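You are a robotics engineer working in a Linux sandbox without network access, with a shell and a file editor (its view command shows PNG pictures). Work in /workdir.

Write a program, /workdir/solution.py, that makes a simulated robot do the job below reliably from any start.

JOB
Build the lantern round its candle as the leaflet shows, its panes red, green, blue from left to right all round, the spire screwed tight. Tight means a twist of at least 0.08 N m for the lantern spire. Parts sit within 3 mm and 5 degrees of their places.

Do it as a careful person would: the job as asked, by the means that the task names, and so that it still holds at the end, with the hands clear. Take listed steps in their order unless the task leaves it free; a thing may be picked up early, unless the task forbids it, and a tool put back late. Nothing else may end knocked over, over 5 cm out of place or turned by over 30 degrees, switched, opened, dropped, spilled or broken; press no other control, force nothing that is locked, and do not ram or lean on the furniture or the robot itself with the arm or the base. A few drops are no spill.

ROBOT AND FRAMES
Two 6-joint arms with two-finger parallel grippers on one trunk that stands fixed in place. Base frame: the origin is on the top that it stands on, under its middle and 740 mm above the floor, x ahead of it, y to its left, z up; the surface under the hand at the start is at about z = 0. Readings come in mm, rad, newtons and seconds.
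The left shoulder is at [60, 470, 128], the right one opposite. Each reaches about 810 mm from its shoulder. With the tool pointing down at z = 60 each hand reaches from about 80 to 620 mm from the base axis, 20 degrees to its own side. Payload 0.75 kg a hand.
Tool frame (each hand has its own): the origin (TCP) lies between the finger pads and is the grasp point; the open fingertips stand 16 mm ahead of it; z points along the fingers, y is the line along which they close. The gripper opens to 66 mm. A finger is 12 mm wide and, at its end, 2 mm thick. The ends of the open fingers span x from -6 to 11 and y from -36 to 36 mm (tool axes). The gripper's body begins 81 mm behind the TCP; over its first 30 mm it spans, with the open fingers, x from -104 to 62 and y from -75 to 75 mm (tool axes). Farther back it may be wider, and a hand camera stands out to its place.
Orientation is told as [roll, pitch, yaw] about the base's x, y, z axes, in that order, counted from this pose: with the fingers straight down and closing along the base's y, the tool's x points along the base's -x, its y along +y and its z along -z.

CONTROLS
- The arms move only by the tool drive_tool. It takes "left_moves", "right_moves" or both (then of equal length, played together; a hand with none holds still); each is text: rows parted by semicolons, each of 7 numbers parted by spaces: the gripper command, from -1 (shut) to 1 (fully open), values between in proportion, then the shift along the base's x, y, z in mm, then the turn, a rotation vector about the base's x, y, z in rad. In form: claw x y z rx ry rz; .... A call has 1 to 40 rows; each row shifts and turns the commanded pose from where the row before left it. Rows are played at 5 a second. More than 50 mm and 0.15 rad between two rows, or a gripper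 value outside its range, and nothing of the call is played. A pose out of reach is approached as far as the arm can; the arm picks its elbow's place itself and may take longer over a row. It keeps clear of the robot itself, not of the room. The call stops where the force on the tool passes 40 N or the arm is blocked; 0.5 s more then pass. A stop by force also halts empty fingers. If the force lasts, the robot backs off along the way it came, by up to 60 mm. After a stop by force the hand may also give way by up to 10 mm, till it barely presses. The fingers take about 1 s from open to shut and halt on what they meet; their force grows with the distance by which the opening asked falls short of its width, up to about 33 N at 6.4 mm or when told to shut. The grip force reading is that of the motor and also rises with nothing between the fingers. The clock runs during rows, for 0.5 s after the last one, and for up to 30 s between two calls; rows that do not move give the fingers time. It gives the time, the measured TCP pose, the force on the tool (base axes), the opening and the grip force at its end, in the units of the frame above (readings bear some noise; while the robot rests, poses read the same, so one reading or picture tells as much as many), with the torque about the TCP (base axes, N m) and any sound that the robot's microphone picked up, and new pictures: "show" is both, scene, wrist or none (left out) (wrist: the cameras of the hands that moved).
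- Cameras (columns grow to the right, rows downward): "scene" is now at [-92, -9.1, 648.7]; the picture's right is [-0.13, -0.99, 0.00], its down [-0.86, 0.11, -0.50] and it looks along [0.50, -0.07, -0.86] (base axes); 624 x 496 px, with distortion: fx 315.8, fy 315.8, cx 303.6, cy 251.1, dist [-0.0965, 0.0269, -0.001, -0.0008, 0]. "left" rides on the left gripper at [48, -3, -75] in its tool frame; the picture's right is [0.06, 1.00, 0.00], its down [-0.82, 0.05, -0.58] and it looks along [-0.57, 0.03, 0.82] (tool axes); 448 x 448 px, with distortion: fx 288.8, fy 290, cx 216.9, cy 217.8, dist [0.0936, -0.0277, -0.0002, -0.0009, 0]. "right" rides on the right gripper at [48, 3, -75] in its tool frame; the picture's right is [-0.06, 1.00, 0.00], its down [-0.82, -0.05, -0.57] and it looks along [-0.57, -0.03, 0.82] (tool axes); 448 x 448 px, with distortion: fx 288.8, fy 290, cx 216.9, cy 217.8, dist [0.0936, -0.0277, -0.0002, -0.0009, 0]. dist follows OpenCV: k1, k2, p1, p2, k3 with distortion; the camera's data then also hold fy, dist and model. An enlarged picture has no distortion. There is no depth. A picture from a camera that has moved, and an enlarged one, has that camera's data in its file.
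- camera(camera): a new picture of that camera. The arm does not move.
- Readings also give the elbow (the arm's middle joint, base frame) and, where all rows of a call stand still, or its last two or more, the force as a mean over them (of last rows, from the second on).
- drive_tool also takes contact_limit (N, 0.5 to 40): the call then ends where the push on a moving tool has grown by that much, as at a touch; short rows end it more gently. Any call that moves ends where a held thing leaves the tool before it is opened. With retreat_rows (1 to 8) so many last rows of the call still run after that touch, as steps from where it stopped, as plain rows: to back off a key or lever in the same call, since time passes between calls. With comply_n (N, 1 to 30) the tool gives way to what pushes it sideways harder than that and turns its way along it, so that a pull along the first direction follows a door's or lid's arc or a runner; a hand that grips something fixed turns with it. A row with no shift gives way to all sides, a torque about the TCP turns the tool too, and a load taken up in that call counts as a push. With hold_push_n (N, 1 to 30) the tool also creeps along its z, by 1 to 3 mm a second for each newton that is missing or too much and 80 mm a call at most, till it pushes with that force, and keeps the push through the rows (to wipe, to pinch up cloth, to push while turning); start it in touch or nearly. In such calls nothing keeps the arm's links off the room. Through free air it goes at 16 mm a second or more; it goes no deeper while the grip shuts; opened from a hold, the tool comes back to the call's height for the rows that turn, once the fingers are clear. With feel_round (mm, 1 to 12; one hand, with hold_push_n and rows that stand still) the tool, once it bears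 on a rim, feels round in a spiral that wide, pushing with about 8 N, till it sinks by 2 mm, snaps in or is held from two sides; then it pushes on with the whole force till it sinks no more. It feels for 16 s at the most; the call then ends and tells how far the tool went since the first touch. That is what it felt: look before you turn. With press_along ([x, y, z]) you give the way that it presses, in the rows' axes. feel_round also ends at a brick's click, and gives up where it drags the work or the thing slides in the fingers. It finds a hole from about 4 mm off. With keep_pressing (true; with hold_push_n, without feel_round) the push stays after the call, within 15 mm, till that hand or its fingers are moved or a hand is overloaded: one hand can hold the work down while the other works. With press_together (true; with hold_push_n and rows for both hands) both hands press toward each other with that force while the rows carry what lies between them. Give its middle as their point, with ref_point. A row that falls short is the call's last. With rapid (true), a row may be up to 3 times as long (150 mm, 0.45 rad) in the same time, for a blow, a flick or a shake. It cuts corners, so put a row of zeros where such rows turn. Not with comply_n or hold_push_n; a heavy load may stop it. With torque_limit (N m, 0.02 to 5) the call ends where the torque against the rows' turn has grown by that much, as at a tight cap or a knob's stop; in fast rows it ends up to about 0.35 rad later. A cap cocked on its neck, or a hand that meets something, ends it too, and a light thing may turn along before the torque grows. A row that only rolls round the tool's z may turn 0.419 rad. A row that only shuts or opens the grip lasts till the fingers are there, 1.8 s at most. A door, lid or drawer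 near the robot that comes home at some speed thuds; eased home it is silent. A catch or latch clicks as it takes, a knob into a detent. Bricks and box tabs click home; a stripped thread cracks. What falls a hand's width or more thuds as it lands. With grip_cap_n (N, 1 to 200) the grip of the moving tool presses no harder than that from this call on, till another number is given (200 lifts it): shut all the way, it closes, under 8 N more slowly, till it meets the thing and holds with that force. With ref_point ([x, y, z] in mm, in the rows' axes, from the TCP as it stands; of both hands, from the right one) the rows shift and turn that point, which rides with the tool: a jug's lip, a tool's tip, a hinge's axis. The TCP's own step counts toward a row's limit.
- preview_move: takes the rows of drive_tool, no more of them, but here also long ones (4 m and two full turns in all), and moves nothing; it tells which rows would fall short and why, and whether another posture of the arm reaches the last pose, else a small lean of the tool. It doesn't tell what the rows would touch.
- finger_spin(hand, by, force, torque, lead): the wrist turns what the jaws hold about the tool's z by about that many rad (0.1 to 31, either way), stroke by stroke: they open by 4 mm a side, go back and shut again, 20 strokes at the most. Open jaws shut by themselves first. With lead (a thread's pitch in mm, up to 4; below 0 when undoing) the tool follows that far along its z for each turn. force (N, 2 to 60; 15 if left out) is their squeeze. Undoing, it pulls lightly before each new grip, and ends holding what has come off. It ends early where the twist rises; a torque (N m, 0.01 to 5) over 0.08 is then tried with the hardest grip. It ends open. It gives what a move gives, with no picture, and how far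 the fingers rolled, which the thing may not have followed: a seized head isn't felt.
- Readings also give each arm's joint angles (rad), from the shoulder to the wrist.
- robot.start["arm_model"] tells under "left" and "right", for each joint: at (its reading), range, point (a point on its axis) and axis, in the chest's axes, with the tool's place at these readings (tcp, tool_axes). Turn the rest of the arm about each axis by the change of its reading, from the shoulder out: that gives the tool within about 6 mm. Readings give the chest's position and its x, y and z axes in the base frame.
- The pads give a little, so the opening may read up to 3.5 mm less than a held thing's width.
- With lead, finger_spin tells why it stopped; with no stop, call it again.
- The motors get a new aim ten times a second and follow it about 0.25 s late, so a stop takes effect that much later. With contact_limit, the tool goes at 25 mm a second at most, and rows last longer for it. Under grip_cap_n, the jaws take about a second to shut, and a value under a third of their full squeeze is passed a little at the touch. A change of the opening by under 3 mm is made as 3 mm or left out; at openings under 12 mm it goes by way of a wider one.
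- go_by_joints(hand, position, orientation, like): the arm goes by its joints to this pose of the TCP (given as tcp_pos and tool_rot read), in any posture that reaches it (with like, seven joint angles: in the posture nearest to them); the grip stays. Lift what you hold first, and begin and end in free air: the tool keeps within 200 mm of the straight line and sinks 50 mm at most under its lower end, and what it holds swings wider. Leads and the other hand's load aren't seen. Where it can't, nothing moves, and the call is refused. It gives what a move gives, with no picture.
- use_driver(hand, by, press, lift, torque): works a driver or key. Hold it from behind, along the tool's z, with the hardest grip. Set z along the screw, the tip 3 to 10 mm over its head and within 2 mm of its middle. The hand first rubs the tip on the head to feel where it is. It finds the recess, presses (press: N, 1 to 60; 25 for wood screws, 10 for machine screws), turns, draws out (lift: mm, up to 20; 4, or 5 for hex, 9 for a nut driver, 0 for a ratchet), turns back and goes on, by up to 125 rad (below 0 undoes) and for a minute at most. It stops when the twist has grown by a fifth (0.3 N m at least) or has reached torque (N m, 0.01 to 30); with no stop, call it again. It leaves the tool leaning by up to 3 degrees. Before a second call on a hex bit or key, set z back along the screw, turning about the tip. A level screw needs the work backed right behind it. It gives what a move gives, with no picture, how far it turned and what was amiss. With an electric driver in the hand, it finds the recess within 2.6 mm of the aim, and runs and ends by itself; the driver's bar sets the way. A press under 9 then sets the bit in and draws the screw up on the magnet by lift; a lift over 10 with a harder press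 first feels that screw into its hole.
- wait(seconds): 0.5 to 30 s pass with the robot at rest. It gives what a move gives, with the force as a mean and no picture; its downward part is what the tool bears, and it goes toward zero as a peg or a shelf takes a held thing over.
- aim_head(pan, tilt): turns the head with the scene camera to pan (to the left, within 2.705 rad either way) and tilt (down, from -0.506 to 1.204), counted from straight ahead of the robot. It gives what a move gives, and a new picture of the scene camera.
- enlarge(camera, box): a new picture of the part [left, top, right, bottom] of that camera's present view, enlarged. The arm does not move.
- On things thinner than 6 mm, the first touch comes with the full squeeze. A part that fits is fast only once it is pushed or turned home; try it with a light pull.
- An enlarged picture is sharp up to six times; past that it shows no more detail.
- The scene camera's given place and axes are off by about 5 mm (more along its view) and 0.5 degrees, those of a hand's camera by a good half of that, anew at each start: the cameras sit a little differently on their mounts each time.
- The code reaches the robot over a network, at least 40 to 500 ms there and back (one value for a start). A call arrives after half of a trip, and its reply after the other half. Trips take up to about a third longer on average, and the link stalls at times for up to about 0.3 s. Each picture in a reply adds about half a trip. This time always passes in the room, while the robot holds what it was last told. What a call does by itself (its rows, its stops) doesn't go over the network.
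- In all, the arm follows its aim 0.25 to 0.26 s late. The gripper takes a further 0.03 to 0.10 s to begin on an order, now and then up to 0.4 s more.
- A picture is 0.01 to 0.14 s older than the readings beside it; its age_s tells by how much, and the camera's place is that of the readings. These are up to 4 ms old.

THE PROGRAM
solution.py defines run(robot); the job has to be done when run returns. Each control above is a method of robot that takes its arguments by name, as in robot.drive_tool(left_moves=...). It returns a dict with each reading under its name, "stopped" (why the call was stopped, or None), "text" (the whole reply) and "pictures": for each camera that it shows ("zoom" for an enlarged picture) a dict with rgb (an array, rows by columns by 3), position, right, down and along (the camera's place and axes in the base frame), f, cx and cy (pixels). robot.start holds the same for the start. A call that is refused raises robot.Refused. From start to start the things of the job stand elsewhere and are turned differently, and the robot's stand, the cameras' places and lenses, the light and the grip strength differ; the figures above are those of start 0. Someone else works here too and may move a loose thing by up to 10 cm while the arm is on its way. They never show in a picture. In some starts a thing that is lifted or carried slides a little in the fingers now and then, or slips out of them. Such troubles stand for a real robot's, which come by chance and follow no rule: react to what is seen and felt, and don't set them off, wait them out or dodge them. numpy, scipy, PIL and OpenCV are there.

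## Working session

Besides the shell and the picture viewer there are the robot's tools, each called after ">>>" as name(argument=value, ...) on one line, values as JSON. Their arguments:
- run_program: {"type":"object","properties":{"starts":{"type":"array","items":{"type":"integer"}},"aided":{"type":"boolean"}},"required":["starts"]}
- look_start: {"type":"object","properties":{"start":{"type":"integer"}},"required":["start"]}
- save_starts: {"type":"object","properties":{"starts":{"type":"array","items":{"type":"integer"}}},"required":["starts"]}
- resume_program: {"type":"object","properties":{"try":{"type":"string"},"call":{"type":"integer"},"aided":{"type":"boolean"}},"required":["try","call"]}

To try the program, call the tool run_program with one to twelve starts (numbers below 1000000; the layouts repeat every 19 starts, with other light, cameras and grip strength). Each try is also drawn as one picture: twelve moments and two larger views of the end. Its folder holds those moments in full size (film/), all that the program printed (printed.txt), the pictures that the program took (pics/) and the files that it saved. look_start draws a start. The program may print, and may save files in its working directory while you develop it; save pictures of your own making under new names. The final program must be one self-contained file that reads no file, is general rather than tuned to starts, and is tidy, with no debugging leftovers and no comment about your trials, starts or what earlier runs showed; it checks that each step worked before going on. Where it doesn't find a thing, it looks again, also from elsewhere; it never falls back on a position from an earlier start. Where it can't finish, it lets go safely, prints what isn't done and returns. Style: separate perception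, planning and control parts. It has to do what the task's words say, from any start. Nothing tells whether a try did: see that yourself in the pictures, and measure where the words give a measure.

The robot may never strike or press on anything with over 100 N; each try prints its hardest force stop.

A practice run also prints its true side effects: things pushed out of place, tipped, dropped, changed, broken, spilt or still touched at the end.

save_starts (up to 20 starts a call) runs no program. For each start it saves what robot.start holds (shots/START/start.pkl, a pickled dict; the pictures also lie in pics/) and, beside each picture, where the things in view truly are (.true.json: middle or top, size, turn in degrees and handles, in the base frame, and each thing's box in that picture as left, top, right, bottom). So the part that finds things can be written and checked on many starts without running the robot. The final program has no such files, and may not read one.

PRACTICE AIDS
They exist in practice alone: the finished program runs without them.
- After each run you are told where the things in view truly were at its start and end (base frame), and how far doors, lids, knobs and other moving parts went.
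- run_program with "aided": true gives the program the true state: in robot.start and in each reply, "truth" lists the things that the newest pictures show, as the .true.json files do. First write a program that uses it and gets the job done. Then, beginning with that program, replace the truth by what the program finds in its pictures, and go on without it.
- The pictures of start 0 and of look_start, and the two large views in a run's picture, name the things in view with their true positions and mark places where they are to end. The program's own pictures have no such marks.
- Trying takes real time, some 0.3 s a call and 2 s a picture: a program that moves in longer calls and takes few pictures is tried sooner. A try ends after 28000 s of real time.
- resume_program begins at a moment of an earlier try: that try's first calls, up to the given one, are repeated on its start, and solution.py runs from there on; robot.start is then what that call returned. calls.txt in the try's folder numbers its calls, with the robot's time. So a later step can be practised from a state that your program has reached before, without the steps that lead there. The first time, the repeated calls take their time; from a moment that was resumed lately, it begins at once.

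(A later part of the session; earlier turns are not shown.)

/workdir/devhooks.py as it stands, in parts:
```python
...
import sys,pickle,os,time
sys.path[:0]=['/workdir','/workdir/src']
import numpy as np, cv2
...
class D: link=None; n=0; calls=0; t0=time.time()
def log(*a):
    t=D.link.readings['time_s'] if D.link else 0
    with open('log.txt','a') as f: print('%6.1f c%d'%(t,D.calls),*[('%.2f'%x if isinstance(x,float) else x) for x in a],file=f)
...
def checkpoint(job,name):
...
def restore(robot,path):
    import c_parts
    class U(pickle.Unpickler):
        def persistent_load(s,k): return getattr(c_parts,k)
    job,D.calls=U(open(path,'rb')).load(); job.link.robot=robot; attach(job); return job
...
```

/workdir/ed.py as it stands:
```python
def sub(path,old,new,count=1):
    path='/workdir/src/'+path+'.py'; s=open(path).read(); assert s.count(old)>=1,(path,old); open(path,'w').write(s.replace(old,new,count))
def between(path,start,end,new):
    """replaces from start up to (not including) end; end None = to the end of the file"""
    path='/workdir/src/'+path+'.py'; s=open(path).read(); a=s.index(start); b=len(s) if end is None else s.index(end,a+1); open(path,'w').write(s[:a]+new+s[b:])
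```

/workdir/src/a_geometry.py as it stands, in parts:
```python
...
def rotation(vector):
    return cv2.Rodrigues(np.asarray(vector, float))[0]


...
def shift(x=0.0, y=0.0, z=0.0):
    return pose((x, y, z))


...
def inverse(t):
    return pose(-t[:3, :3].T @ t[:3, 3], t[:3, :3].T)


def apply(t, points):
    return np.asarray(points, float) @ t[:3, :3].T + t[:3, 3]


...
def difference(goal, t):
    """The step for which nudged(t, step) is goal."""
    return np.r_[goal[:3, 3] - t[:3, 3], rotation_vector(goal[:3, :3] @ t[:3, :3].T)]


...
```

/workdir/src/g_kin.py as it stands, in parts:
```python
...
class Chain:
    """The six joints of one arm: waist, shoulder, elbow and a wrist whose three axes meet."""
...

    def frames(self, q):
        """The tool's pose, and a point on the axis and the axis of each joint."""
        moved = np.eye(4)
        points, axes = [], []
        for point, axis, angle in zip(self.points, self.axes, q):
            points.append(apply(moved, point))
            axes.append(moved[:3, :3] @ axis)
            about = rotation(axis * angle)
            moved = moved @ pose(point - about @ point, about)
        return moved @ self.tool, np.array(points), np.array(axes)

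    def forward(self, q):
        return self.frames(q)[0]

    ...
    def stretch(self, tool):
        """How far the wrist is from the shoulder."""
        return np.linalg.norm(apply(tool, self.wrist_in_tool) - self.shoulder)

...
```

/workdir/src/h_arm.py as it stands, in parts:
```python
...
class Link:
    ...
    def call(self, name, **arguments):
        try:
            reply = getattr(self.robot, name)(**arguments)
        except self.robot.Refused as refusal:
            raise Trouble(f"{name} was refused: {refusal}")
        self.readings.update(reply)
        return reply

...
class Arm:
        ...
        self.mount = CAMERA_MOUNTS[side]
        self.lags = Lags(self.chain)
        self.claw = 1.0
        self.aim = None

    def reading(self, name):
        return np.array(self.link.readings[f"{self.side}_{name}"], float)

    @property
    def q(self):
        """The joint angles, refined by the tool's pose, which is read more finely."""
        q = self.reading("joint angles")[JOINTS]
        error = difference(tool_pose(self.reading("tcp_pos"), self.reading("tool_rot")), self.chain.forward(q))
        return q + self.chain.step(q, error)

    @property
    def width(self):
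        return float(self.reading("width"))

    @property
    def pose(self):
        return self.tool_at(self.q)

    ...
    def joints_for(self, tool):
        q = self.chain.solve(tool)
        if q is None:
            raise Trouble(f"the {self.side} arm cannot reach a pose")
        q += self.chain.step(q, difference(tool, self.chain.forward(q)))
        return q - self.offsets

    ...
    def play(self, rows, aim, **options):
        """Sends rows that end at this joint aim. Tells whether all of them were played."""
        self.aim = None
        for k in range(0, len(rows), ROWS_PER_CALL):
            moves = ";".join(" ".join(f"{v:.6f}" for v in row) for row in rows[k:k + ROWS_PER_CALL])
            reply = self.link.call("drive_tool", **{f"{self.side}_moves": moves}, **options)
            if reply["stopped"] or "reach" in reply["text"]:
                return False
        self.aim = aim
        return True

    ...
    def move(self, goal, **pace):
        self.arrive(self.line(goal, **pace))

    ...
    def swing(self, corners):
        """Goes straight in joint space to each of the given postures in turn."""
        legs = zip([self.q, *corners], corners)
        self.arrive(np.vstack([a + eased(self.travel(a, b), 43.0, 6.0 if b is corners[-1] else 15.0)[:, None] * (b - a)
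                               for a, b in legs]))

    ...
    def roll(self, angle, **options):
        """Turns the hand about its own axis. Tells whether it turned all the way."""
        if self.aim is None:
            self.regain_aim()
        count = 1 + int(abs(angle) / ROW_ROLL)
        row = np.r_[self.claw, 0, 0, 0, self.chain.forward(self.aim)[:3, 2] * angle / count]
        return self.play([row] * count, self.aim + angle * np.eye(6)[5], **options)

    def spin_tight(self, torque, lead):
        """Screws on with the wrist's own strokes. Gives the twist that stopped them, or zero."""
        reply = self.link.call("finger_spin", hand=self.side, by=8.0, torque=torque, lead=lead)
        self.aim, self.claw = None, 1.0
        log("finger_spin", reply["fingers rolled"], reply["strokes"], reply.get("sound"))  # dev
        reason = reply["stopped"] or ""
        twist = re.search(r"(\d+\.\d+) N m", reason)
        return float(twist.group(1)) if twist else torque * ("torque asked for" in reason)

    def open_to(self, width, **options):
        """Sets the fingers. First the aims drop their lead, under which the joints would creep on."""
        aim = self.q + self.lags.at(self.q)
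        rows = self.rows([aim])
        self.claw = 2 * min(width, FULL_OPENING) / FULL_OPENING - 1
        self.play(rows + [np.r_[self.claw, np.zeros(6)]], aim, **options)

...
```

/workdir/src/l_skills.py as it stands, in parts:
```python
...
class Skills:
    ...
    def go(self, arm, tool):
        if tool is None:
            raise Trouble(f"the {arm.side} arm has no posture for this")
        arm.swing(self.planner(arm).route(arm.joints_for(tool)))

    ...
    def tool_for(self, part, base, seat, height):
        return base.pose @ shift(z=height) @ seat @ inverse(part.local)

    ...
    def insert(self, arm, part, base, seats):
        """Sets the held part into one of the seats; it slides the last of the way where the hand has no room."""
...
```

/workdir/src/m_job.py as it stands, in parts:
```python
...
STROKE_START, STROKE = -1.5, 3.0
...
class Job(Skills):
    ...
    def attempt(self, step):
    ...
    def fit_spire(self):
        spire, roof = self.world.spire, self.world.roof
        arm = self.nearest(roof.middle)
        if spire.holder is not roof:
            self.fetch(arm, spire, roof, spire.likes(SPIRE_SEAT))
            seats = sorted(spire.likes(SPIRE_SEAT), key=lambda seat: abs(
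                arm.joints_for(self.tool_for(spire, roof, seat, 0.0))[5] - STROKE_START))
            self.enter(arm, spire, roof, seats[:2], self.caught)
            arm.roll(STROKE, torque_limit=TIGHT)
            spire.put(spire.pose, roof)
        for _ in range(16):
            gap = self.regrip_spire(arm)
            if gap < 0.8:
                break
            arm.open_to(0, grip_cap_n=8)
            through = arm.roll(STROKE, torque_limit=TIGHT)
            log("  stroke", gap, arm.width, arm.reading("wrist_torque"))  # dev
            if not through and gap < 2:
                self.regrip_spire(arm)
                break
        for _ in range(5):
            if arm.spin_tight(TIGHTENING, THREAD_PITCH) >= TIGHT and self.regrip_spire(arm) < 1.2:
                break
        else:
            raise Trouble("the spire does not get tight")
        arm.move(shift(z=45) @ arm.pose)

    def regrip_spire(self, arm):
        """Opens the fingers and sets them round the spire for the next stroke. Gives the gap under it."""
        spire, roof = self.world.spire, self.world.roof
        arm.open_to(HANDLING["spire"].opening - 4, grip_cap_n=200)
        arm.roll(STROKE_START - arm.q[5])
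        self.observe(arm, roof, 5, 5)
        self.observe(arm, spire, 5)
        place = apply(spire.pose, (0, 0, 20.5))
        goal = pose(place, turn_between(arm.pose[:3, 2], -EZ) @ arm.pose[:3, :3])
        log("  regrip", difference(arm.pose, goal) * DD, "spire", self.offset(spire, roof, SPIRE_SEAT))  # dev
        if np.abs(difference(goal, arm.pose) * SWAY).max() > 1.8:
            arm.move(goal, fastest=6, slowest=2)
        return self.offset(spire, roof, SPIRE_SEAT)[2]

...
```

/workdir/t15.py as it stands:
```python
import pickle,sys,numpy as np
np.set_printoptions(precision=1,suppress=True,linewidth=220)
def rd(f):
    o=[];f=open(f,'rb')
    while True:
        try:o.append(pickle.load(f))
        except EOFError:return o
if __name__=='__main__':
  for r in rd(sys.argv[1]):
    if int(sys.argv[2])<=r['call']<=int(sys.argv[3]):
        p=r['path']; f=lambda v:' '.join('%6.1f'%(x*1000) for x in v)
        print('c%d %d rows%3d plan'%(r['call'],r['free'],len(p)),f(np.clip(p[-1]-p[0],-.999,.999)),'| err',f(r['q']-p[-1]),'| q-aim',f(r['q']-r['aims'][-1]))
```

```bash
cd /workdir && awk '/screw the spire/{f=1} f' runs/033_start29/log.txt | cut -c1-150 | sed -n '10,62p'; python t15.py runs/033_start29/lag.pkl 325 352
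```

```text
 616.9 c311 at spire [-0.51 -1.01  1.36  0.17 -0.3   0.16] tilt 0.43
 618.3 c312 width 26.60
 630.9 c316 [96] held spire sup 0.95 n 168 [-1.28 -0.13 -0.45 -0.3  -0.16  0.01]
 630.9 c317 [97] roof sup 0.89 n 399 [-1.84 -1.93  0.95 -0.03 -0.21 -0.87]
 634.2 c318   over [-1.58  0.62 18.89]
 635.5 c319   over [-1.2   0.77 17.61]
 636.8 c320   over [ 0.19 -0.06 14.62]
 638.7 c321   lower 2.00 [-1.34  0.36  8.73] [ 3.2 -8.7  7.5]
 638.7 c322 [98] roof sup 0.90 n 295 [ 0.14  0.31 -0.24  0.02 -0.04  0.02]
 640.2 c324 [99] roof sup 0.89 n 308 [ 0.54  0.17 -0.32 -0.04 -0.09  0.01]
 640.2 c324   lifted 4.18 followed False
 644.0 c327 [100] held spire sup 0.94 n 165 [ 0.01  0.    0.05 -0.03  0.05 -0.01]
 644.0 c328 [101] roof sup 0.87 n 391 [ 0.31 -0.27 -0.65 -0.05 -0.09  0.02]
 647.4 c329   over [-1.29  0.22 19.18]
 648.7 c330   over [-0.87  0.01 16.21]
 650.0 c331   over [-0.43 -0.21 14.51]
 651.9 c332   lower 2.00 [-1.31  0.06  9.41] [ 1.6 -8.7  5.9]
 651.9 c333 [102] roof sup 0.90 n 288 [ 0.26  0.51  0.42  0.07 -0.02  0.03]
 653.4 c335 [103] roof sup 0.89 n 310 [ 0.22  0.38  0.4  -0.01 -0.02  0.03]
 653.4 c335   lifted 6.44 followed False
 657.0 c338 [104] held spire sup 0.95 n 166 [-0.01  0.03 -0.02  0.1   0.02  0.  ]
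 657.0 c339 [105] roof sup 0.87 n 387 [ 0.01  0.37 -0.19  0.09  0.01  0.03]
 660.6 c340   over [-2.58  0.62 18.23]
 662.0 c341   over [-0.95  0.94 17.67]
 663.3 c342   over [-0.17  0.65 15.48]
 665.2 c343   lower 2.00 [-1.02  0.44  9.57] [  2.1 -10.3   6.9]
 665.2 c344 [106] roof sup 0.91 n 299 [-0.24  0.46  0.6  -0.09  0.02 -0.03]
 666.7 c346 [107] roof sup 0.88 n 308 [ 0.23  0.21  0.27 -0.02 -0.07 -0.04]
 666.7 c346   lifted 3.29 followed False
 670.5 c349 [108] held spire sup 0.94 n 165 [-0.    0.01  0.    0.06  0.01 -0.01]
 670.5 c350 [109] roof sup 0.88 n 393 [-0.19  0.02 -0.3   0.06  0.03 -0.01]
 673.9 c351   over [-1.16  1.12 18.34]
 675.2 c352   over [-0.48  0.77 15.86]
 676.5 c353   over [-0.14  0.38 14.06]
 678.4 c354   lower 2.00 [-1.02  0.41  9.74] [ 2.1 -8.8  7.2]
 678.4 c355 [110] roof sup 0.89 n 296 [ 0.25  0.15  0.78 -0.08 -0.04  0.02]
 679.8 c357 [111] roof sup 0.88 n 310 [ 0.31  0.14  0.81 -0.13 -0.03 -0.04]
 679.8 c357   lifted 5.86 followed False
 683.4 c360 [112] held spire sup 0.95 n 167 [ 0.01  0.01  0.04 -0.    0.02 -0.  ]
 683.4 c361 [113] roof sup 0.88 n 392 [ 0.13  0.11  0.75 -0.01  0.02 -0.02]
 686.9 c362   over [ 0.02  0.73 19.04]
 688.2 c363   over [-1.01  0.17 18.49]
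 689.5 c364   over [-0.79  0.51 14.4 ]
 690.8 c365   over [-0.33  0.37 17.99]
 692.9 c366   lower 2.00 [-1.7   0.44  8.93] [ 1.5 -7.2  4.6]
 692.9 c367 [114] roof sup 0.89 n 292 [ 0.06  0.1  -0.07 -0.12 -0.01  0.01]
 694.4 c369 [115] roof sup 0.88 n 306 [ 0.21  0.19  0.15 -0.1  -0.1   0.04]
 694.4 c369   lifted 5.16 followed False
 698.2 c372 [116] held spire sup 0.94 n 165 [ 0.01 -0.02  0.05 -0.09  0.03 -0.01]
 698.2 c373 [117] roof sup 0.86 n 380 [-0.09 -0.08 -0.26 -0.03 -0.04 -0.07]
 701.5 c374   over [-1.67 -0.13 18.55]
 702.9 c375   over [-1.13  0.16 18.44]
 704.2 c376   over [-1.18  0.31 16.04]
c325 0 rows  4 plan   -0.0    4.8  -34.6   -0.0   29.9   -0.0 | err    0.3   11.7  -16.3    0.8   10.0    1.0 | q-aim    2.0   17.0   -3.8    0.9    6.8    1.4
c326 1 rows  5 plan   -0.6  -74.5    5.3    0.2    6.2    1.4 | err    0.6    9.8   -7.9    0.5   13.6   -1.6 | q-aim    2.2   51.6   -6.3    0.6   11.8   -1.9
c329 1 rows  8 plan    0.2   57.9   24.0   -2.7  -28.3    2.7 | err   -1.2    5.6  -12.7    2.1    6.3   -3.1 | q-aim    0.4   11.0  -11.3    3.6    8.2   -3.4
c330 1 rows  3 plan    1.2   -6.8   21.3   -2.1  -13.7    3.2 | err   -1.1    6.6  -11.0    1.4    7.5   -3.7 | q-aim    0.6   50.0  -10.8    2.9    9.8   -4.0
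c331 1 rows  3 plan    1.3   -9.5   22.2   -1.4  -15.8    3.9 | err   -1.6    6.5  -11.8    1.4    8.4   -3.8 | q-aim   -2.0   49.9  -11.9    2.9   11.0   -4.1
c332 0 rows  6 plan    0.9   -9.2   56.1   -1.4  -50.0    3.3 | err   -0.4    0.6  -25.7   -0.3   16.7   -2.0 | q-aim    1.3   44.0  -26.6    1.2   20.2   -2.3
c334 0 rows  2 plan    0.0   -3.0    0.0    0.0    0.0    0.0 | err   -0.4    1.3  -18.9    0.7   11.6   -0.3 | q-aim    1.2   44.6  -13.1    0.8   12.0    0.1
c336 0 rows  3 plan   -0.0    3.1  -22.1   -0.0   19.0   -0.0 | err    0.1    3.7   -3.3    1.1   -1.2    0.5 | q-aim    1.8    9.4    8.6    1.2   -3.5    0.9
c337 1 rows  5 plan    1.1  -67.0   -7.2   -1.4   22.4    2.1 | err   -0.0   16.5  -24.3   -0.9   15.5   -1.6 | q-aim    1.6   58.7  -13.1    0.6   13.5   -1.9
c340 1 rows  8 plan   -0.2   50.4   39.7    0.9  -28.2    1.9 | err    1.1   13.2  -21.5   -2.6   10.0   -0.9 | q-aim    2.8   18.9  -21.3   -2.4   12.4   -1.2
c341 1 rows  3 plan   -1.2  -14.4   30.0    2.6  -17.3    0.9 | err    2.1   11.7  -23.8   -1.3   18.2   -0.6 | q-aim    3.7   55.5  -24.9   -2.6   21.4   -0.2
c342 1 rows  3 plan   -2.8  -15.2   36.0    1.3  -26.9   -0.1 | err    2.8   12.2  -23.8   -1.7   19.7    0.4 | q-aim    6.5   55.9  -25.6   -2.9   23.4    0.9
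c343 0 rows  6 plan   -1.5  -14.3   67.4    1.7  -61.1    1.0 | err    1.1   -0.0  -25.3   -1.4   17.1   -1.1 | q-aim    4.8   43.7  -27.4   -2.7   21.5   -0.7
c345 0 rows  2 plan    0.0   -3.0    0.0    0.0    0.0    0.0 | err   -0.0    2.4  -10.0    0.3    8.7   -0.5 | q-aim    1.6   46.1   -4.9    0.5    9.5   -0.1
c347 0 rows  4 plan   -0.0    4.7  -34.7   -0.0   30.0   -0.1 | err   -0.8   11.7  -16.7    2.0    9.4    0.0 | q-aim    0.9   17.8   -4.5    2.1    6.9    0.4
c348 1 rows  5 plan   -0.8  -77.1    9.4   -0.9    3.4    0.9 | err    4.8   16.0  -13.9    0.7   12.5    1.6 | q-aim    6.4   58.7  -14.3    0.8   11.7    2.0
c351 1 rows  8 plan   -4.6   52.3   27.8   -0.4  -24.6   -1.3 | err    1.9    5.3   -9.5   -0.3    3.2   -0.7 | q-aim    5.6   11.4  -10.0   -0.1    6.1    0.4
c352 1 rows  3 plan   -1.9   -6.5   18.0    0.3  -10.6    0.7 | err    1.8    5.5   -8.1   -1.0    5.6   -0.4 | q-aim    5.5   49.6   -9.5   -0.8    8.8    0.0
```

```bash
cd /workdir
python - <<'E'
from ed import *
sub('g_kin','''    def frames(self, q):''','''    @property
    def roll_sense(self):
        """Whether the last joint turns with the tool's z axis (1) or against it (-1)."""
        return np.sign(self.axes[5] @ self.tool[:3, 2])

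    def frames(self, q):''')
sub('h_arm','''self.aim + angle * np.eye(6)[5], **options)''','''self.aim + angle * self.chain.roll_sense * np.eye(6)[5], **options)''')
sub('h_arm','''            if reply["stopped"] or "reach" in reply["text"]:''','''            play_log(self, aim, reply)  # dev
            if reply["stopped"] or "reach" in reply["text"]:''')
sub('m_job','''arm.joints_for(self.tool_for(spire, roof, seat, 0.0))[5] - STROKE_START))''','''arm.joints_for(self.tool_for(spire, roof, seat, 0.0))[5] * arm.chain.roll_sense - STROKE_START))''')
sub('m_job','''arm.roll(STROKE_START - arm.q[5])''','''arm.roll(STROKE_START - arm.q[5] * arm.chain.roll_sense)''')
E
cat >> devhooks.py <<'E'

def play_log(arm,aim,reply):
    with open('play.pkl','ab') as f: pickle.dump(dict(side=arm.side,aim=aim,q=arm.q,call=D.calls,t=reply['time_s'],pos=arm.pose[:3,3],stopped=reply['stopped'],width=arm.width,T=arm.reading('wrist_torque'),by=[sys._getframe(k).f_code.co_name for k in (2,3)]),f)
E
cat > tp.py <<'E'
import sys,numpy as np
from t15 import rd
R=rd(sys.argv[1]+'/play.pkl'); p=None
for r in R:
    if int(sys.argv[2])<=r['call']<=int(sys.argv[3]) and p is not None:
        f=lambda v:' '.join('%6.1f'%(x*1000) for x in v)
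        print('c%d %4.1fs %-8s dq'%(r['call'],r['t']-p['t'],r['by'][0][:8]),f(np.clip(r['q']-p['q'],-.999,.999)[:5]),'| q-aim',f(np.clip(r['q']-r['aim'],-.999,.999)),'| d',np.round(r['pos']-p['pos'],1),'w %.1f'%r['width'],(r['stopped'] or '')[16:40])
    p=r
E
cat > solution.py <<'E'
import sys; sys.path[:0]=['/workdir','/workdir/src']
from m_job import *
def run(robot):
    job=restore(robot,'/workdir/runs/033_start27/ck/15.pkl')
    job.attempt(job.fit_spire)
    arm=job.arms[1]
    checkpoint(job,'tight')
    for torque in (0.08,0.11,0.2):
        job.regrip_spire(arm)
        r=job.link.call("finger_spin",hand='right',by=-1.0,torque=torque,lead=-1.0); arm.aim=None
        log('UNDO',torque,r['text'][:400].replace('\n',' '))
    log('gap',job.regrip_spire(arm))
E
ls runs | tail -8; grep CHECKPOINT runs/033_start2[789]/log.txt | grep " 15 "
```

```text
032_start24
032_start26
033_start27
033_start28
033_start29
033_start30
033_start31
033_start32
runs/033_start27/log.txt: 588.2 c296 CHECKPOINT 15 call 296
runs/033_start28/log.txt: 519.7 c286 CHECKPOINT 15 call 286
runs/033_start29/log.txt: 580.2 c296 CHECKPOINT 15 call 296
```

>>> resume_program(try="033_start27", call=296)

```text
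start 27: the program ran to its end; ended at 795 s after 98 calls; force stops 0; side effects: none; picture: runs/034_start27/film.png
truly, at the start (base frame, mm): lantern foot middle [229.0, -106.0, 17.0], turned 112.0 degrees; candle stub middle [209.0, 39.0, 30.0], turned 158.0 degrees; lantern post middle [283.0, 164.0, 66.0], turned 35.0 degrees; lantern post middle [317.0, 115.0, 66.0], turned 35.0 degrees; lantern post middle [352.0, 66.0, 66.0], turned 35.0 degrees; lantern post middle [332.0, 199.0, 66.0], turned 35.0 degrees; lantern post middle [366.0, 150.0, 66.0], turned 35.0 degrees; lantern post middle [401.0, 101.0, 66.0], turned 35.0 degrees; red pane middle [210.0, -432.0, 57.0], turned -72.0 degrees; green pane middle [302.0, -489.0, 57.0], turned -72.0 degrees; blue pane middle [186.0, -354.0, 57.0], turned -72.0 degrees; red pane middle [252.0, -333.0, 57.0], turned -72.0 degrees; green pane middle [235.0, -511.0, 57.0], turned -72.0 degrees; blue pane middle [277.0, -411.0, 57.0], turned -72.0 degrees; lantern roof middle [504.0, -311.0, 40.0], turned 40.0 degrees; lantern spire middle [163.0, 88.0, 14.0], turned 93.0 degrees
truly, at the end (base frame, mm): lantern foot middle [183.0, -27.0, 17.0], turned 114.0 degrees; lantern post middle [128.0, -52.0, 73.0], turned 84.0 degrees; lantern post middle [176.0, -87.0, 73.0], turned 24.0 degrees; lantern post middle [134.0, 8.0, 73.0], turned 24.0 degrees; red pane middle [153.0, -69.0, 80.0], turned -36.0 degrees; blue pane middle [131.0, -22.0, 80.0], turned 83.0 degrees; lantern roof middle [182.0, -28.0, 160.0], turned 56.0 degrees; lantern spire middle [182.0, -28.0, 213.0], turned -136.0 degrees; post block middle [342.0, 133.0, 13.0], turned -55.0 degrees; leaflet middle [553.0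, 35.0, 133.0], turned -90.0 degrees; pane block middle [241.0, -423.0, 14.0], turned -73.0 degrees
```

```bash
cd /workdir && python tp.py runs/034_start27 305 350; grep -E "UNDO|gap|finger_spin|stroke|TROUBLE" runs/034_start27/log.txt | cut -c1-480
```

```text
c305  3.4s follow   dq   -0.5   63.3   16.3    0.4  -16.2 | q-aim   -0.8    1.8   -0.1   -2.6    3.4    4.1 | d [  2.4   8.1 -33.4] w 27.9 
c306  1.4s follow   dq    0.7   -0.0    0.4   -0.0   -0.4 | q-aim   -2.2   43.9   -8.6   -2.7   10.4    4.0 | d [-0.3  0.1 -0.1] w 27.9 
c307  1.2s follow   dq    1.0    0.3   11.4    1.0   -6.4 | q-aim   -2.0   46.1   -7.4   -1.7   12.0    3.7 | d [-0.8 -0.3 -3.5] w 27.9 
c308  1.9s follow   dq   -0.4   -4.3   47.1    0.1  -44.8 | q-aim    0.7   45.9   -7.7   -0.7   10.2    4.6 | d [  0.3   0.5 -12.1] w 27.9 
c310  1.4s follow   dq    0.6   -0.5   -0.0   -2.0    0.1 | q-aim    1.3   45.2    6.8   -1.9    0.4    2.7 | d [ 0.1 -0.1  0.2] w 27.9 
c311  0.9s lift_by_ dq   -0.7   -1.1   -7.9    1.4    7.3 | q-aim    0.6   49.0   -1.2   -0.5    7.7    2.6 | d [-0.  -0.2  2.9] w 27.9 
c313  1.8s follow   dq    0.7    7.0    0.1   -1.7   -3.2 | q-aim    1.3    7.2   -5.4   -2.3    7.2    1.8 | d [ 0.4  1.2 -3.2] w 27.9 
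c314  2.5s roll     dq   -0.0    1.1    0.1    3.3    0.7 | q-aim    1.2    8.2   -5.2    1.0    7.9   -9.8 | d [-0.4  0.1 -0.5] w 27.9 
c315  1.3s open_to  dq   -1.2   -0.8   -4.4    2.6    4.0 | q-aim   -0.4   21.9    2.5    2.6    4.4    1.7 | d [-0.  -0.1  1.7] w 39.9 
c316  2.2s roll     dq    0.3   -0.7   -2.1   -7.5    4.4 | q-aim   -0.1   21.1    0.3   -4.8    8.9   17.8 | d [ 0.9 -0.9  1. ] w 39.9 
c319  2.1s follow   dq    0.1    0.5   -2.2    0.0    1.6 | q-aim    0.9   44.9  -11.6   -9.0   16.8    1.8 | d [-0.   0.1  0.4] w 39.9 
c320  1.9s open_to  dq    0.0   -1.1   -3.8   -6.2    2.4 | q-aim    0.7   21.3    3.0   -6.2    2.8    3.0 | d [ 1.2 -0.3  1.7] w 27.4 
c321  2.5s roll     dq   -0.2    0.8   -2.1   11.6    4.0 | q-aim    0.6   22.1    0.9    5.4    6.8   -8.8 | d [-2.   0.2  0.3] w 27.3 
c322  1.3s open_to  dq   -2.4   -1.5   -3.3    3.2    3.0 | q-aim   -1.7   20.9    3.5    3.2    3.3    2.5 | d [ 0.4 -0.3  1.7] w 40.4 
c323  2.4s roll     dq    3.1    0.6   -6.3  -10.8    3.6 | q-aim    1.4   21.5   -2.7   -7.5    7.0   17.8 | d [0.6 0.2 1.6] w 40.4 
c326  2.3s follow   dq   -1.1   -0.8   22.4    2.1  -19.8 | q-aim    0.5   43.9   -8.0   -9.3   11.5    3.0 | d [ 0.1  0.1 -6.3] w 40.4 
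c327  2.1s open_to  dq    0.7   -1.1   -5.6   -7.2    5.3 | q-aim    1.4   21.4    1.0   -7.1    5.8    2.7 | d [ 1.  -0.5  2.2] w 28.1 
c328  2.5s roll     dq   -4.4    0.9   -7.1   18.9    7.2 | q-aim   -2.9   22.3   -6.1   11.8   13.0  -10.2 | d [-1.5  0.2  1.7] w 28.1 
c329  1.3s open_to  dq   -4.8   -1.0    1.0   11.2   -1.5 | q-aim   -4.1   21.5    7.6   11.2   -1.0    6.7 | d [-0.   0.1  0.2] w 40.0 
c330  2.4s roll     dq    5.7    0.3  -13.8  -24.0   13.7 | q-aim    1.7   21.7   -6.2  -12.7   12.7   18.6 | d [ 1.7 -0.9  4. ] w 40.0 
c333  2.5s follow   dq    6.5   -0.1   29.9   -3.2  -29.9 | q-aim    1.3   23.4   -6.2  -13.4    8.0    3.4 | d [-2.   1.5 -8.9] w 40.0 
c334  1.8s open_to  dq    0.5    0.2   -8.4  -11.0    9.1 | q-aim    1.2   22.7   -1.8  -10.9    9.6    2.2 | d [ 1.8 -0.9  2.4] w 28.5 
c335  2.6s roll     dq   -3.8   -0.2   -2.4   24.1   -1.7 | q-aim   -2.6   22.5   -4.2   13.2    8.0   -6.0 | d [-2.5  1.4  0.7] w 27.8 
c336  1.2s open_to  dq   -5.4    0.3   -1.3   12.1    0.8 | q-aim   -4.7   22.7    5.3   12.2    1.4    1.3 | d [0.1 0.1 0.3] w 40.4 
c337  2.5s roll     dq    8.1   -0.2  -15.1  -25.8   11.5 | q-aim    3.4   22.6   -9.8  -13.6   12.9   23.3 | d [ 1.2 -0.1  4.6] w 40.4 
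c340  2.5s follow   dq    0.2    0.9   24.4    0.5  -18.8 | q-aim    5.7   23.7   -9.9  -13.5   10.6   12.7 | d [-0.3 -0.2 -7.7] w 40.4 
c341  2.1s open_to  dq    1.1   -0.9   -3.9  -12.2    3.8 | q-aim    1.8   21.6    2.4  -12.2    4.4   11.6 | d [ 1.8 -0.7  1.6] w 27.3 
c342  2.4s roll     dq   -5.9    0.2   -9.0   25.2    9.9 | q-aim   -4.1   21.8   -6.6   13.1   14.3  -13.3 | d [-2.1  0.1  2.5] w 27.3 
c343  1.3s open_to  dq   -3.6    1.3   -2.7    8.0    2.4 | q-aim   -2.9   23.7    3.7    8.0    3.1    8.7 | d [0.1 0.1 0.2] w 39.9 
c344  2.5s roll     dq    6.4    0.7   -8.2  -24.2    3.5 | q-aim    3.5   24.4   -4.6  -16.2    6.6   23.5 | d [1.8 0.3 2.2] w 39.9 
c347  2.5s follow   dq    0.3   -1.5   27.0   -4.0  -23.5 | q-aim    4.9   43.4   -6.4  -20.7    6.9   11.3 | d [ 0.6 -0.2 -7.4] w 39.9 
c348  1.9s open_to  dq    4.9   -1.8   -6.3  -18.4    5.6 | q-aim    5.7   20.7   -0.1  -18.4    6.3   13.9 | d [ 1.3 -0.5  2.8] w 27.4 
c349  2.5s roll     dq  -10.2    3.8   -9.4   39.8    6.7 | q-aim   -4.5   24.5   -9.5   21.4   12.9  -12.0 | d [-2.7  1.4  0.9] w 26.8 
c350  1.2s open_to  dq   -6.0   -0.6   -4.1   16.1    4.7 | q-aim   -5.3   21.9    2.2   16.2    5.4    3.4 | d [-0.5 -0.2  1.5] w 40.2 
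 632.2 c321   stroke 3.49 27.30 [-0.07  0.01  0.03]
 642.8 c328   stroke 3.15 28.10 [-0.18  0.08  0.03]
 653.4 c335   stroke 2.68 27.80 [-0.03 -0.02  0.03]
 664.1 c342   stroke 2.21 27.30 [-0.21  0.03  0.02]
 674.8 c349   stroke 1.73 26.80 [-0.19  0.04  0.03]
 685.8 c356   stroke 1.17 12.00 [-0.27 -0.06 -0.04]
 729.8 c363 finger_spin 5.99 4 None
 766.1 c375 UNDO 0.08 time_s: 766.1 left_tcp_pos: [267.3, 476.1, 299.8] left_tool_rot: [0.047, -0.045, 0.096] left_force: [-0.6, 0.6, 0.0] left_mean force: [0.05, -0.19, -0.09] left_wrist_torque: [0.0, 0.0, 0.0] left_width: 29.7 left_grip_force: 0.0 left_joint angles: [0.021, -0.496, 0.0, 1.799, -0.052, 1.798, 0.105] left_elbow: [-30.2, 472.0, 420.1] right_tcp_pos: [180.7, -29.3, 197.9] right_tool_rot: [-0.01, -0.058, 
 779.1 c382 UNDO 0.11 time_s: 779.1 left_tcp_pos: [267.3, 476.1, 299.8] left_tool_rot: [0.047, -0.045, 0.096] left_force: [-0.2, -0.5, 0.6] left_mean force: [-0.02, -0.2, -0.06] left_wrist_torque: [-0.02, 0.0, 0.03] left_width: 29.7 left_grip_force: 0.0 left_joint angles: [0.021, -0.496, 0.0, 1.799, -0.052, 1.798, 0.105] left_elbow: [-30.2, 472.0, 420.1] right_tcp_pos: [179.8, -28.9, 213.4] right_tool_rot: [-0.047, -0.
 791.1 c389 UNDO 0.20 time_s: 791.1 left_tcp_pos: [267.3, 476.1, 299.8] left_tool_rot: [0.047, -0.045, 0.096] left_force: [-1.1, 0.4, 0.6] left_mean force: [0.11, -0.07, 0.16] left_wrist_torque: [-0.01, 0.0, -0.02] left_width: 29.7 left_grip_force: 0.0 left_joint angles: [0.021, -0.496, 0.0, 1.799, -0.052, 1.798, 0.105] left_elbow: [-30.2, 472.0, 420.1] right_tcp_pos: [179.7, -31.1, 214.8] right_tool_rot: [-0.047, -0.0
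 794.3 c394 gap 0.30
```

```bash
cd /workdir && grep UNDO runs/034_start27/log.txt | sed 's/time_s.*head pan, tilt//' | cut -c1-300; cat > solution.py <<'E'
import sys; sys.path[:0]=['/workdir','/workdir/src']
from m_job import *
import h_arm
def run(robot):
    job=restore(robot,'/workdir/runs/033_start27/ck/15.pkl')
    arm=job.arms[1]
    job.go(arm,pose((180,-120,270),FINGERS_DOWN))
    arm.roll(-1.5-arm.q[5])
    def absolute(tag):
        aim=arm.aim; q=arm.q
        goal = arm.chain.forward(aim)
        angles = Rotation.from_matrix(goal[:3, :3] @ FINGERS_DOWN).as_euler("xyz")
        job.link.call("go_by_joints", hand=arm.side, position=goal[:3, 3].tolist(), orientation=angles.tolist(), like=np.insert(aim, 2, 0.0).tolist())
        job.link.call("wait",seconds=1.0)
        log(tag,'q-aim before',(q-aim)*1000,'after',(arm.q-aim)*1000)
    absolute('first')
    for name,rr,opt,op in (('plain',0.35,{},0),('limit',0.35,dict(torque_limit=0.3),0),('slow',0.14,{},0),('open',0.35,{},1),('slowopen',0.14,{},1)):
        h_arm.ROW_ROLL=rr
        for k in range(4):
            if op: arm.open_to(28)
            arm.roll(3.0,**opt); a=(arm.q-arm.aim)*1000
            if op: arm.open_to(40)
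            arm.roll(-3.0); log('  ',name,a,(arm.q-arm.aim)*1000,arm.pose[:3,3])
        absolute(name)
E
```

```text
 766.1 c375 UNDO 0.08 time_s: 766.1 left_tcp_pos: [267.3, 476.1, 299.8] left_tool_rot: [0.047, -0.045, 0.096] left_force: [-0.6, 0.6, 0.0] left_mean force: [0.05, -0.19, -0.09] left_wrist_torque: [0.0, 0.0, 0.0] left_width: 29.7 left_grip_force: 0.0 left_joint angles: [0.021, -0.496, 0.0, 1.799, -0.
 779.1 c382 UNDO 0.11 time_s: 779.1 left_tcp_pos: [267.3, 476.1, 299.8] left_tool_rot: [0.047, -0.045, 0.096] left_force: [-0.2, -0.5, 0.6] left_mean force: [-0.02, -0.2, -0.06] left_wrist_torque: [-0.02, 0.0, 0.03] left_width: 29.7 left_grip_force: 0.0 left_joint angles: [0.021, -0.496, 0.0, 1.799,
 791.1 c389 UNDO 0.20 time_s: 791.1 left_tcp_pos: [267.3, 476.1, 299.8] left_tool_rot: [0.047, -0.045, 0.096] left_force: [-1.1, 0.4, 0.6] left_mean force: [0.11, -0.07, 0.16] left_wrist_torque: [-0.01, 0.0, -0.02] left_width: 29.7 left_grip_force: 0.0 left_joint angles: [0.021, -0.496, 0.0, 1.799, 
```

>>> resume_program(try="033_start27", call=296)

```text
start 27: the program ran to its end; ended at 772 s after 70 calls; force stops 0; side effects: none; picture: runs/035_start27/film.png
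truly, at the start (base frame, mm): lantern foot middle [229.0, -106.0, 17.0], turned 112.0 degrees; candle stub middle [209.0, 39.0, 30.0], turned 158.0 degrees; lantern post middle [283.0, 164.0, 66.0], turned 35.0 degrees; lantern post middle [317.0, 115.0, 66.0], turned 35.0 degrees; lantern post middle [352.0, 66.0, 66.0], turned 35.0 degrees; lantern post middle [332.0, 199.0, 66.0], turned 35.0 degrees; lantern post middle [366.0, 150.0, 66.0], turned 35.0 degrees; lantern post middle [401.0, 101.0, 66.0], turned 35.0 degrees; red pane middle [210.0, -432.0, 57.0], turned -72.0 degrees; green pane middle [302.0, -489.0, 57.0], turned -72.0 degrees; blue pane middle [186.0, -354.0, 57.0], turned -72.0 degrees; red pane middle [252.0, -333.0, 57.0], turned -72.0 degrees; green pane middle [235.0, -511.0, 57.0], turned -72.0 degrees; blue pane middle [277.0, -411.0, 57.0], turned -72.0 degrees; lantern roof middle [504.0, -311.0, 40.0], turned 40.0 degrees; lantern spire middle [163.0, 88.0, 14.0], turned 93.0 degrees
truly, at the end (base frame, mm): lantern foot middle [183.0, -28.0, 17.0], turned 114.0 degrees; lantern post middle [127.0, -51.0, 73.0], turned 84.0 degrees; lantern post middle [231.0, -63.0, 73.0], turned -37.0 degrees; lantern post middle [176.0, -87.0, 73.0], turned 24.0 degrees; lantern post middle [134.0, 8.0, 73.0], turned 24.0 degrees; red pane middle [151.0, -69.0, 80.0], turned -36.0 degrees; blue pane middle [131.0, -22.0, 80.0], turned 83.0 degrees; green pane middle [204.0, -75.0, 80.0], turned 23.0 degrees; lantern roof middle [183.0, -28.0, 160.0], turned 54.0 degrees; lantern spire middle [79.0, -165.0, 21.0], turned 56.0 degrees; post block middle [342.0, 133.0, 13.0], turned -55.0 degrees; pane block middle [241.0, -423.0, 14.0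], turned -73.0 degrees; leaflet middle [553.0, 35.0, 133.0], turned -90.0 degrees
```

```bash
cd /workdir && cut -c1-200 runs/035_start27/log.txt
```

```text
 596.5 c300 first q-aim before [-0.15 35.59 -1.49 -3.98  4.57 17.2 ] after [-1.53 34.6  -0.14 -0.98  4.62  6.27]
 601.5 c302    plain [ 1.66 30.61  4.43 -0.38 -0.58 -9.2 ] [ 0.79 29.05  6.34 -2.15  1.46 11.36] [ 180.17 -122.19  270.85]
 606.4 c304    plain [ -0.23  29.16   4.7    3.51   3.16 -12.39] [-0.06 27.04  5.   -5.15  4.78 16.24] [ 180.78 -123.19  271.99]
 611.4 c306    plain [ -2.7   26.95   3.58   7.92   3.   -13.92] [ 2.02 25.91  2.26 -7.39  5.98 13.19] [ 180.48 -123.07  273.22]
 616.4 c308    plain [ -3.83  25.22   1.56  13.     7.02 -10.95] [  4.95  25.07  -0.26 -12.78   5.58  16.43] [ 180.58 -122.74  274.29]
 619.0 c310 plain q-aim before [  4.95  25.07  -0.26 -12.78   5.58  16.43] after [ 1.33 24.16  0.21 -2.7   4.27 -1.52]
 623.9 c312    limit [ -0.38  25.04  -1.05   2.36   4.01 -14.11] [-0.15 23.45  3.49 -1.75  1.78 12.97] [ 180.28 -122.69  273.76]
 629.0 c314    limit [ -1.35  23.52   2.66   6.11   5.08 -12.59] [ 3.04 22.32  5.33 -8.13 -2.32 10.13] [ 180.49 -122.36  273.64]
 633.9 c316    limit [ -2.72  22.49   2.38   9.26   5.87 -15.33] [ 2.68 21.63  0.4  -8.96  5.14 14.92] [ 180.49 -123.26  275.35]
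 638.9 c318    limit [ -3.77  21.16   1.06  11.3    8.62 -13.84] [  3.92  22.36  -1.28 -12.03   6.09  19.7 ] [ 180.69 -123.14  275.58]
 641.4 c320 limit q-aim before [  3.92  22.36  -1.28 -12.03   6.09  19.7 ] after [ 1.63 20.64  1.59 -0.92  3.02  3.19]
 651.5 c322    slow [-0.07 19.8   3.6  -0.63  1.62 -2.3 ] [ 0.27 19.26  4.3  -1.02  1.24 10.72] [ 179.79 -123.19  275.06]
 661.6 c324    slow [ 0.06 19.13  4.47  0.55  0.97 -9.97] [ 0.64 17.24  6.69 -3.21 -0.99 10.72] [ 180.   -123.48  275.09]
 671.8 c326    slow [-0.47 17.84  3.16  4.5   4.72 -6.66] [ 3.44 16.31  3.93 -8.26  2.97 12.9 ] [ 179.81 -123.96  276.25]
 682.1 c328    slow [ 0.27 17.04 -2.22  4.99  6.05 -8.45] [  3.81  16.39   5.15 -10.78  -3.31  15.79] [ 180.51 -123.05  275.88]
 684.7 c330 slow q-aim before [  3.81  16.39   5.15 -10.78  -3.31  15.79] after [ 2.72 16.17  6.01 -3.49 -3.83  3.87]
 692.5 c334    open [-0.17 17.32  6.25  1.52  0.65 -9.27] [ 0.19 16.6   6.76 -2.48 -0.52 10.04] [ 180.3  -122.97  276.21]
 700.0 c338    open [ -0.12  17.33   5.38   5.15  -0.02 -14.56] [ 0.   17.26  5.13 -6.01  3.02 15.3 ] [ 181.1  -123.28  277.22]
 707.5 c342    open [ -2.76  17.3    5.74   6.16   1.61 -15.03] [ 1.89 16.28  6.64 -6.94 -0.16  8.99] [ 182.1  -123.79  278.03]
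 715.2 c346    open [ -3.17  17.51   1.07   6.6    6.16 -18.09] [  4.11  16.83   2.33 -12.23   6.59  13.39] [ 183.11 -125.17  281.2 ]
 717.7 c348 open q-aim before [  4.11  16.83   2.33 -12.23   6.59  13.39] after [ 2.43 16.35  4.75 -0.98 -0.02  0.68]
 730.4 c352    slowopen [ 0.36 16.75  6.73 -1.23  0.35 -5.29] [ 1.36 17.48  4.92 -3.68  1.77  7.05] [ 182.8  -124.18  281.43]
 743.0 c356    slowopen [-0.42 16.51  3.57  6.13  4.04 -7.49] [ 2.23 17.15  4.51 -5.83  3.17  7.53] [ 182.5  -124.78  283.43]
 755.7 c360    slowopen [ -0.82  16.72   1.85   6.01   7.77 -11.77] [ 4.25 16.96  2.52 -9.67  3.22  8.83] [ 182.3  -125.65  286.48]
 768.7 c364    slowopen [ -4.37  16.63  -0.56  13.43   8.65 -11.57] [  4.93  17.59  -0.8  -12.92   2.52   4.83] [ 182.58 -125.84  290.98]
 771.4 c366 slowopen q-aim before [  4.93  17.59  -0.8  -12.92   2.52   4.83] after [ 1.34 16.45  4.5  -0.66 -2.54  3.64]
```

```bash
cd /workdir && python - <<'E'
from ed import *
sub('h_arm','''        row = np.r_[self.claw, 0, 0, 0, self.chain.forward(self.aim)[:3, 2] * angle / count]
        return self.play([row] * count, self.aim + angle * self.chain.roll_sense * np.eye(6)[5], **options)''',
'''        change = angle * self.chain.roll_sense
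        row = np.r_[self.claw, 0, 0, 0, self.chain.frames(self.aim)[2][5] * change / count]
        return self.play([row] * count, self.aim + change * np.eye(6)[5], **options)''')
E
cat > solution.py <<'E'
import sys; sys.path[:0]=['/workdir','/workdir/src']
from m_job import *
import h_arm
def run(robot):
    job=restore(robot,'/workdir/runs/033_start27/ck/15.pkl')
    arm=job.arms[1]
    log('j5 axis in tool',arm.chain.tool[:3,:3].T@arm.chain.axes[5]*1000,apply(inverse(arm.chain.tool),arm.chain.points[5]))
    P=pose((300,-100,230),FINGERS_DOWN); log('stretch',arm.chain.stretch(P))
    job.go(arm,P)
    def absolute(tag):
        aim=arm.aim; q=arm.q
        goal = arm.chain.forward(aim)
        angles = Rotation.from_matrix(goal[:3, :3] @ FINGERS_DOWN).as_euler("xyz")
        job.link.call("go_by_joints", hand=arm.side, position=goal[:3, 3].tolist(), orientation=angles.tolist(), like=np.insert(aim, 2, 0.0).tolist())
        log(tag,'q-aim before',(q-aim)*1000,'after',(arm.q-aim)*1000)
    absolute('first')
    for k in range(4):
        arm.swing([arm.joints_for(P)+(0,-0.07,0,0,0,0)])
        for h in (9,7,5): arm.move(shift(z=h)@P,fastest=8,slowest=2)
        a=difference(arm.pose,shift(z=5)@P)[:3]
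        arm.move(shift(z=-7)@P,fastest=3,slowest=2); log('  peck',(arm.q-arm.aim)*1000,a,difference(arm.pose,shift(z=-7)@P)[:3])
    absolute('pecks')
    for k in range(3):
        job.go(arm,pose((300,-400,230),rotation(EZ*1.0)@FINGERS_DOWN)); job.go(arm,P)
        arm.move(shift(z=-7)@P,fastest=3,slowest=2); log('  far',(arm.q-arm.aim)*1000,difference(arm.pose,shift(z=-7)@P)[:3])
    absolute('far')
    arm.roll(-1.5-arm.q[5])
    for k in range(4):
        arm.roll(3.0); a=(arm.q-arm.aim)*1000
        arm.roll(-3.0); log('  roll',a,(arm.q-arm.aim)*1000,arm.pose[:3,3])
    absolute('rolls')
E
```

```text
(no output)
```

>>> resume_program(try="033_start27", call=296)

```text
start 27: the program ran to its end; ended at 676 s after 43 calls; force stops 0; side effects: none; picture: runs/036_start27/film.png
truly, at the start (base frame, mm): lantern foot middle [229.0, -106.0, 17.0], turned 112.0 degrees; candle stub middle [209.0, 39.0, 30.0], turned 158.0 degrees; lantern post middle [283.0, 164.0, 66.0], turned 35.0 degrees; lantern post middle [317.0, 115.0, 66.0], turned 35.0 degrees; lantern post middle [352.0, 66.0, 66.0], turned 35.0 degrees; lantern post middle [332.0, 199.0, 66.0], turned 35.0 degrees; lantern post middle [366.0, 150.0, 66.0], turned 35.0 degrees; lantern post middle [401.0, 101.0, 66.0], turned 35.0 degrees; red pane middle [210.0, -432.0, 57.0], turned -72.0 degrees; green pane middle [302.0, -489.0, 57.0], turned -72.0 degrees; blue pane middle [186.0, -354.0, 57.0], turned -72.0 degrees; red pane middle [252.0, -333.0, 57.0], turned -72.0 degrees; green pane middle [235.0, -511.0, 57.0], turned -72.0 degrees; blue pane middle [277.0, -411.0, 57.0], turned -72.0 degrees; lantern roof middle [504.0, -311.0, 40.0], turned 40.0 degrees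; lantern spire middle [163.0, 88.0, 14.0], turned 93.0 degrees
truly, at the end (base frame, mm): lantern foot middle [183.0, -28.0, 17.0], turned 114.0 degrees; lantern post middle [127.0, -51.0, 73.0], turned 84.0 degrees; lantern post middle [231.0, -63.0, 73.0], turned -37.0 degrees; lantern post middle [176.0, -87.0, 73.0], turned 24.0 degrees; lantern post middle [134.0, 8.0, 73.0], turned 24.0 degrees; lantern post middle [238.0, -4.0, 73.0], turned 24.0 degrees; red pane middle [151.0, -69.0, 80.0], turned -36.0 degrees; blue pane middle [131.0, -22.0, 80.0], turned 83.0 degrees; green pane middle [204.0, -75.0, 80.0], turned 23.0 degrees; blue pane middle [235.0, -34.0, 80.0], turned 83.0 degrees; lantern roof middle [183.0, -28.0, 160.0], turned 54.0 degrees; lantern spire middle [79.0, -165.0, 21.0], turned 56.0 degrees; leaflet middle [553.0, 35.0, 133.0], turned -90.0 degrees; post block middle [342.0, 133.0, 13.0], turned -55.0 degrees; pane block middle [241.0, -423.0, 14.0], turned -73.0 degrees
```

```bash
cd /workdir && cut -c1-200 runs/036_start27/log.txt
```

```text
 588.2 c296 j5 axis in tool [   0.8    0.  1000. ] [  0.04   0.   -95.  ]
 588.2 c296 stretch 534.42
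 593.3 c298 first q-aim before [-0.35  1.33 -0.9   0.04  4.43  2.02] after [-0.92  2.97  0.4   0.6   4.36  0.41]
 601.5 c303   peck [ 0.09 45.58 -6.84  2.81 11.86 -1.76] [-0.27  0.21  2.3 ] [0.04 0.24 0.89]
 609.7 c308   peck [-0.17 42.28 -1.97  1.34  7.28 -4.04] [0.63 0.41 1.42] [ 0.05 -0.17  0.7 ]
 617.7 c313   peck [ 0.59 44.22 -4.38  1.07  9.96 -1.52] [-0.07  0.11  1.91] [-0.15  0.04  0.5 ]
 626.0 c318   peck [ 0.2  37.78  6.05 -0.71 -1.77 -3.15] [ 0.44 -0.58  2.65] [ 0.06 -0.27  0.22]
 627.0 c319 pecks q-aim before [ 0.2  37.78  6.05 -0.71 -1.77 -3.15] after [ 0.27 37.16  7.97 -0.72 -3.07 -3.17]
 635.2 c322   far [ 0.42 23.73 -0.53 -2.64  6.7  -1.12] [ 0.36 -0.36 -0.56]
 643.4 c325   far [-0.12 42.36 -1.67 -0.68  8.2  -1.23] [ 0.06 -0.47  0.42]
 651.6 c328   far [-0.74 39.77 -2.82 -3.68  6.9  -0.12] [ 0.27 -0.35  1.87]
 652.5 c329 far q-aim before [-0.74 39.77 -2.82 -3.68  6.9  -0.12] after [-0.43 39.63 -0.2  -2.01  5.51  0.26]
 659.7 c332   roll [ -0.87  35.41   7.78   1.09   1.22 -13.31] [-0.51 35.32  5.57  0.09  2.58  8.81] [ 298.78 -100.67  224.32]
 664.8 c334   roll [ -0.34  34.2    5.14  -0.64   1.93 -13.7 ] [-0.85 33.47  5.27 -0.27  0.    4.58] [ 299.18 -100.46  225.22]
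 669.8 c336   roll [-0.2  31.28  6.38 -1.36 -0.88 -6.55] [-1.25 31.01  5.53 -0.38  0.93  9.3 ] [ 299.09 -100.97  226.23]
 674.8 c338   roll [-1.04 30.51  5.87 -0.36  0.46 -6.22] [-1.15 29.98  4.02 -0.46  2.4  10.54] [ 298.99 -101.06  227.13]
 675.7 c339 rolls q-aim before [-1.15 29.98  4.02 -0.46  2.4  10.54] after [-1.05 30.61  2.77 -0.4   3.38  4.7 ]
```

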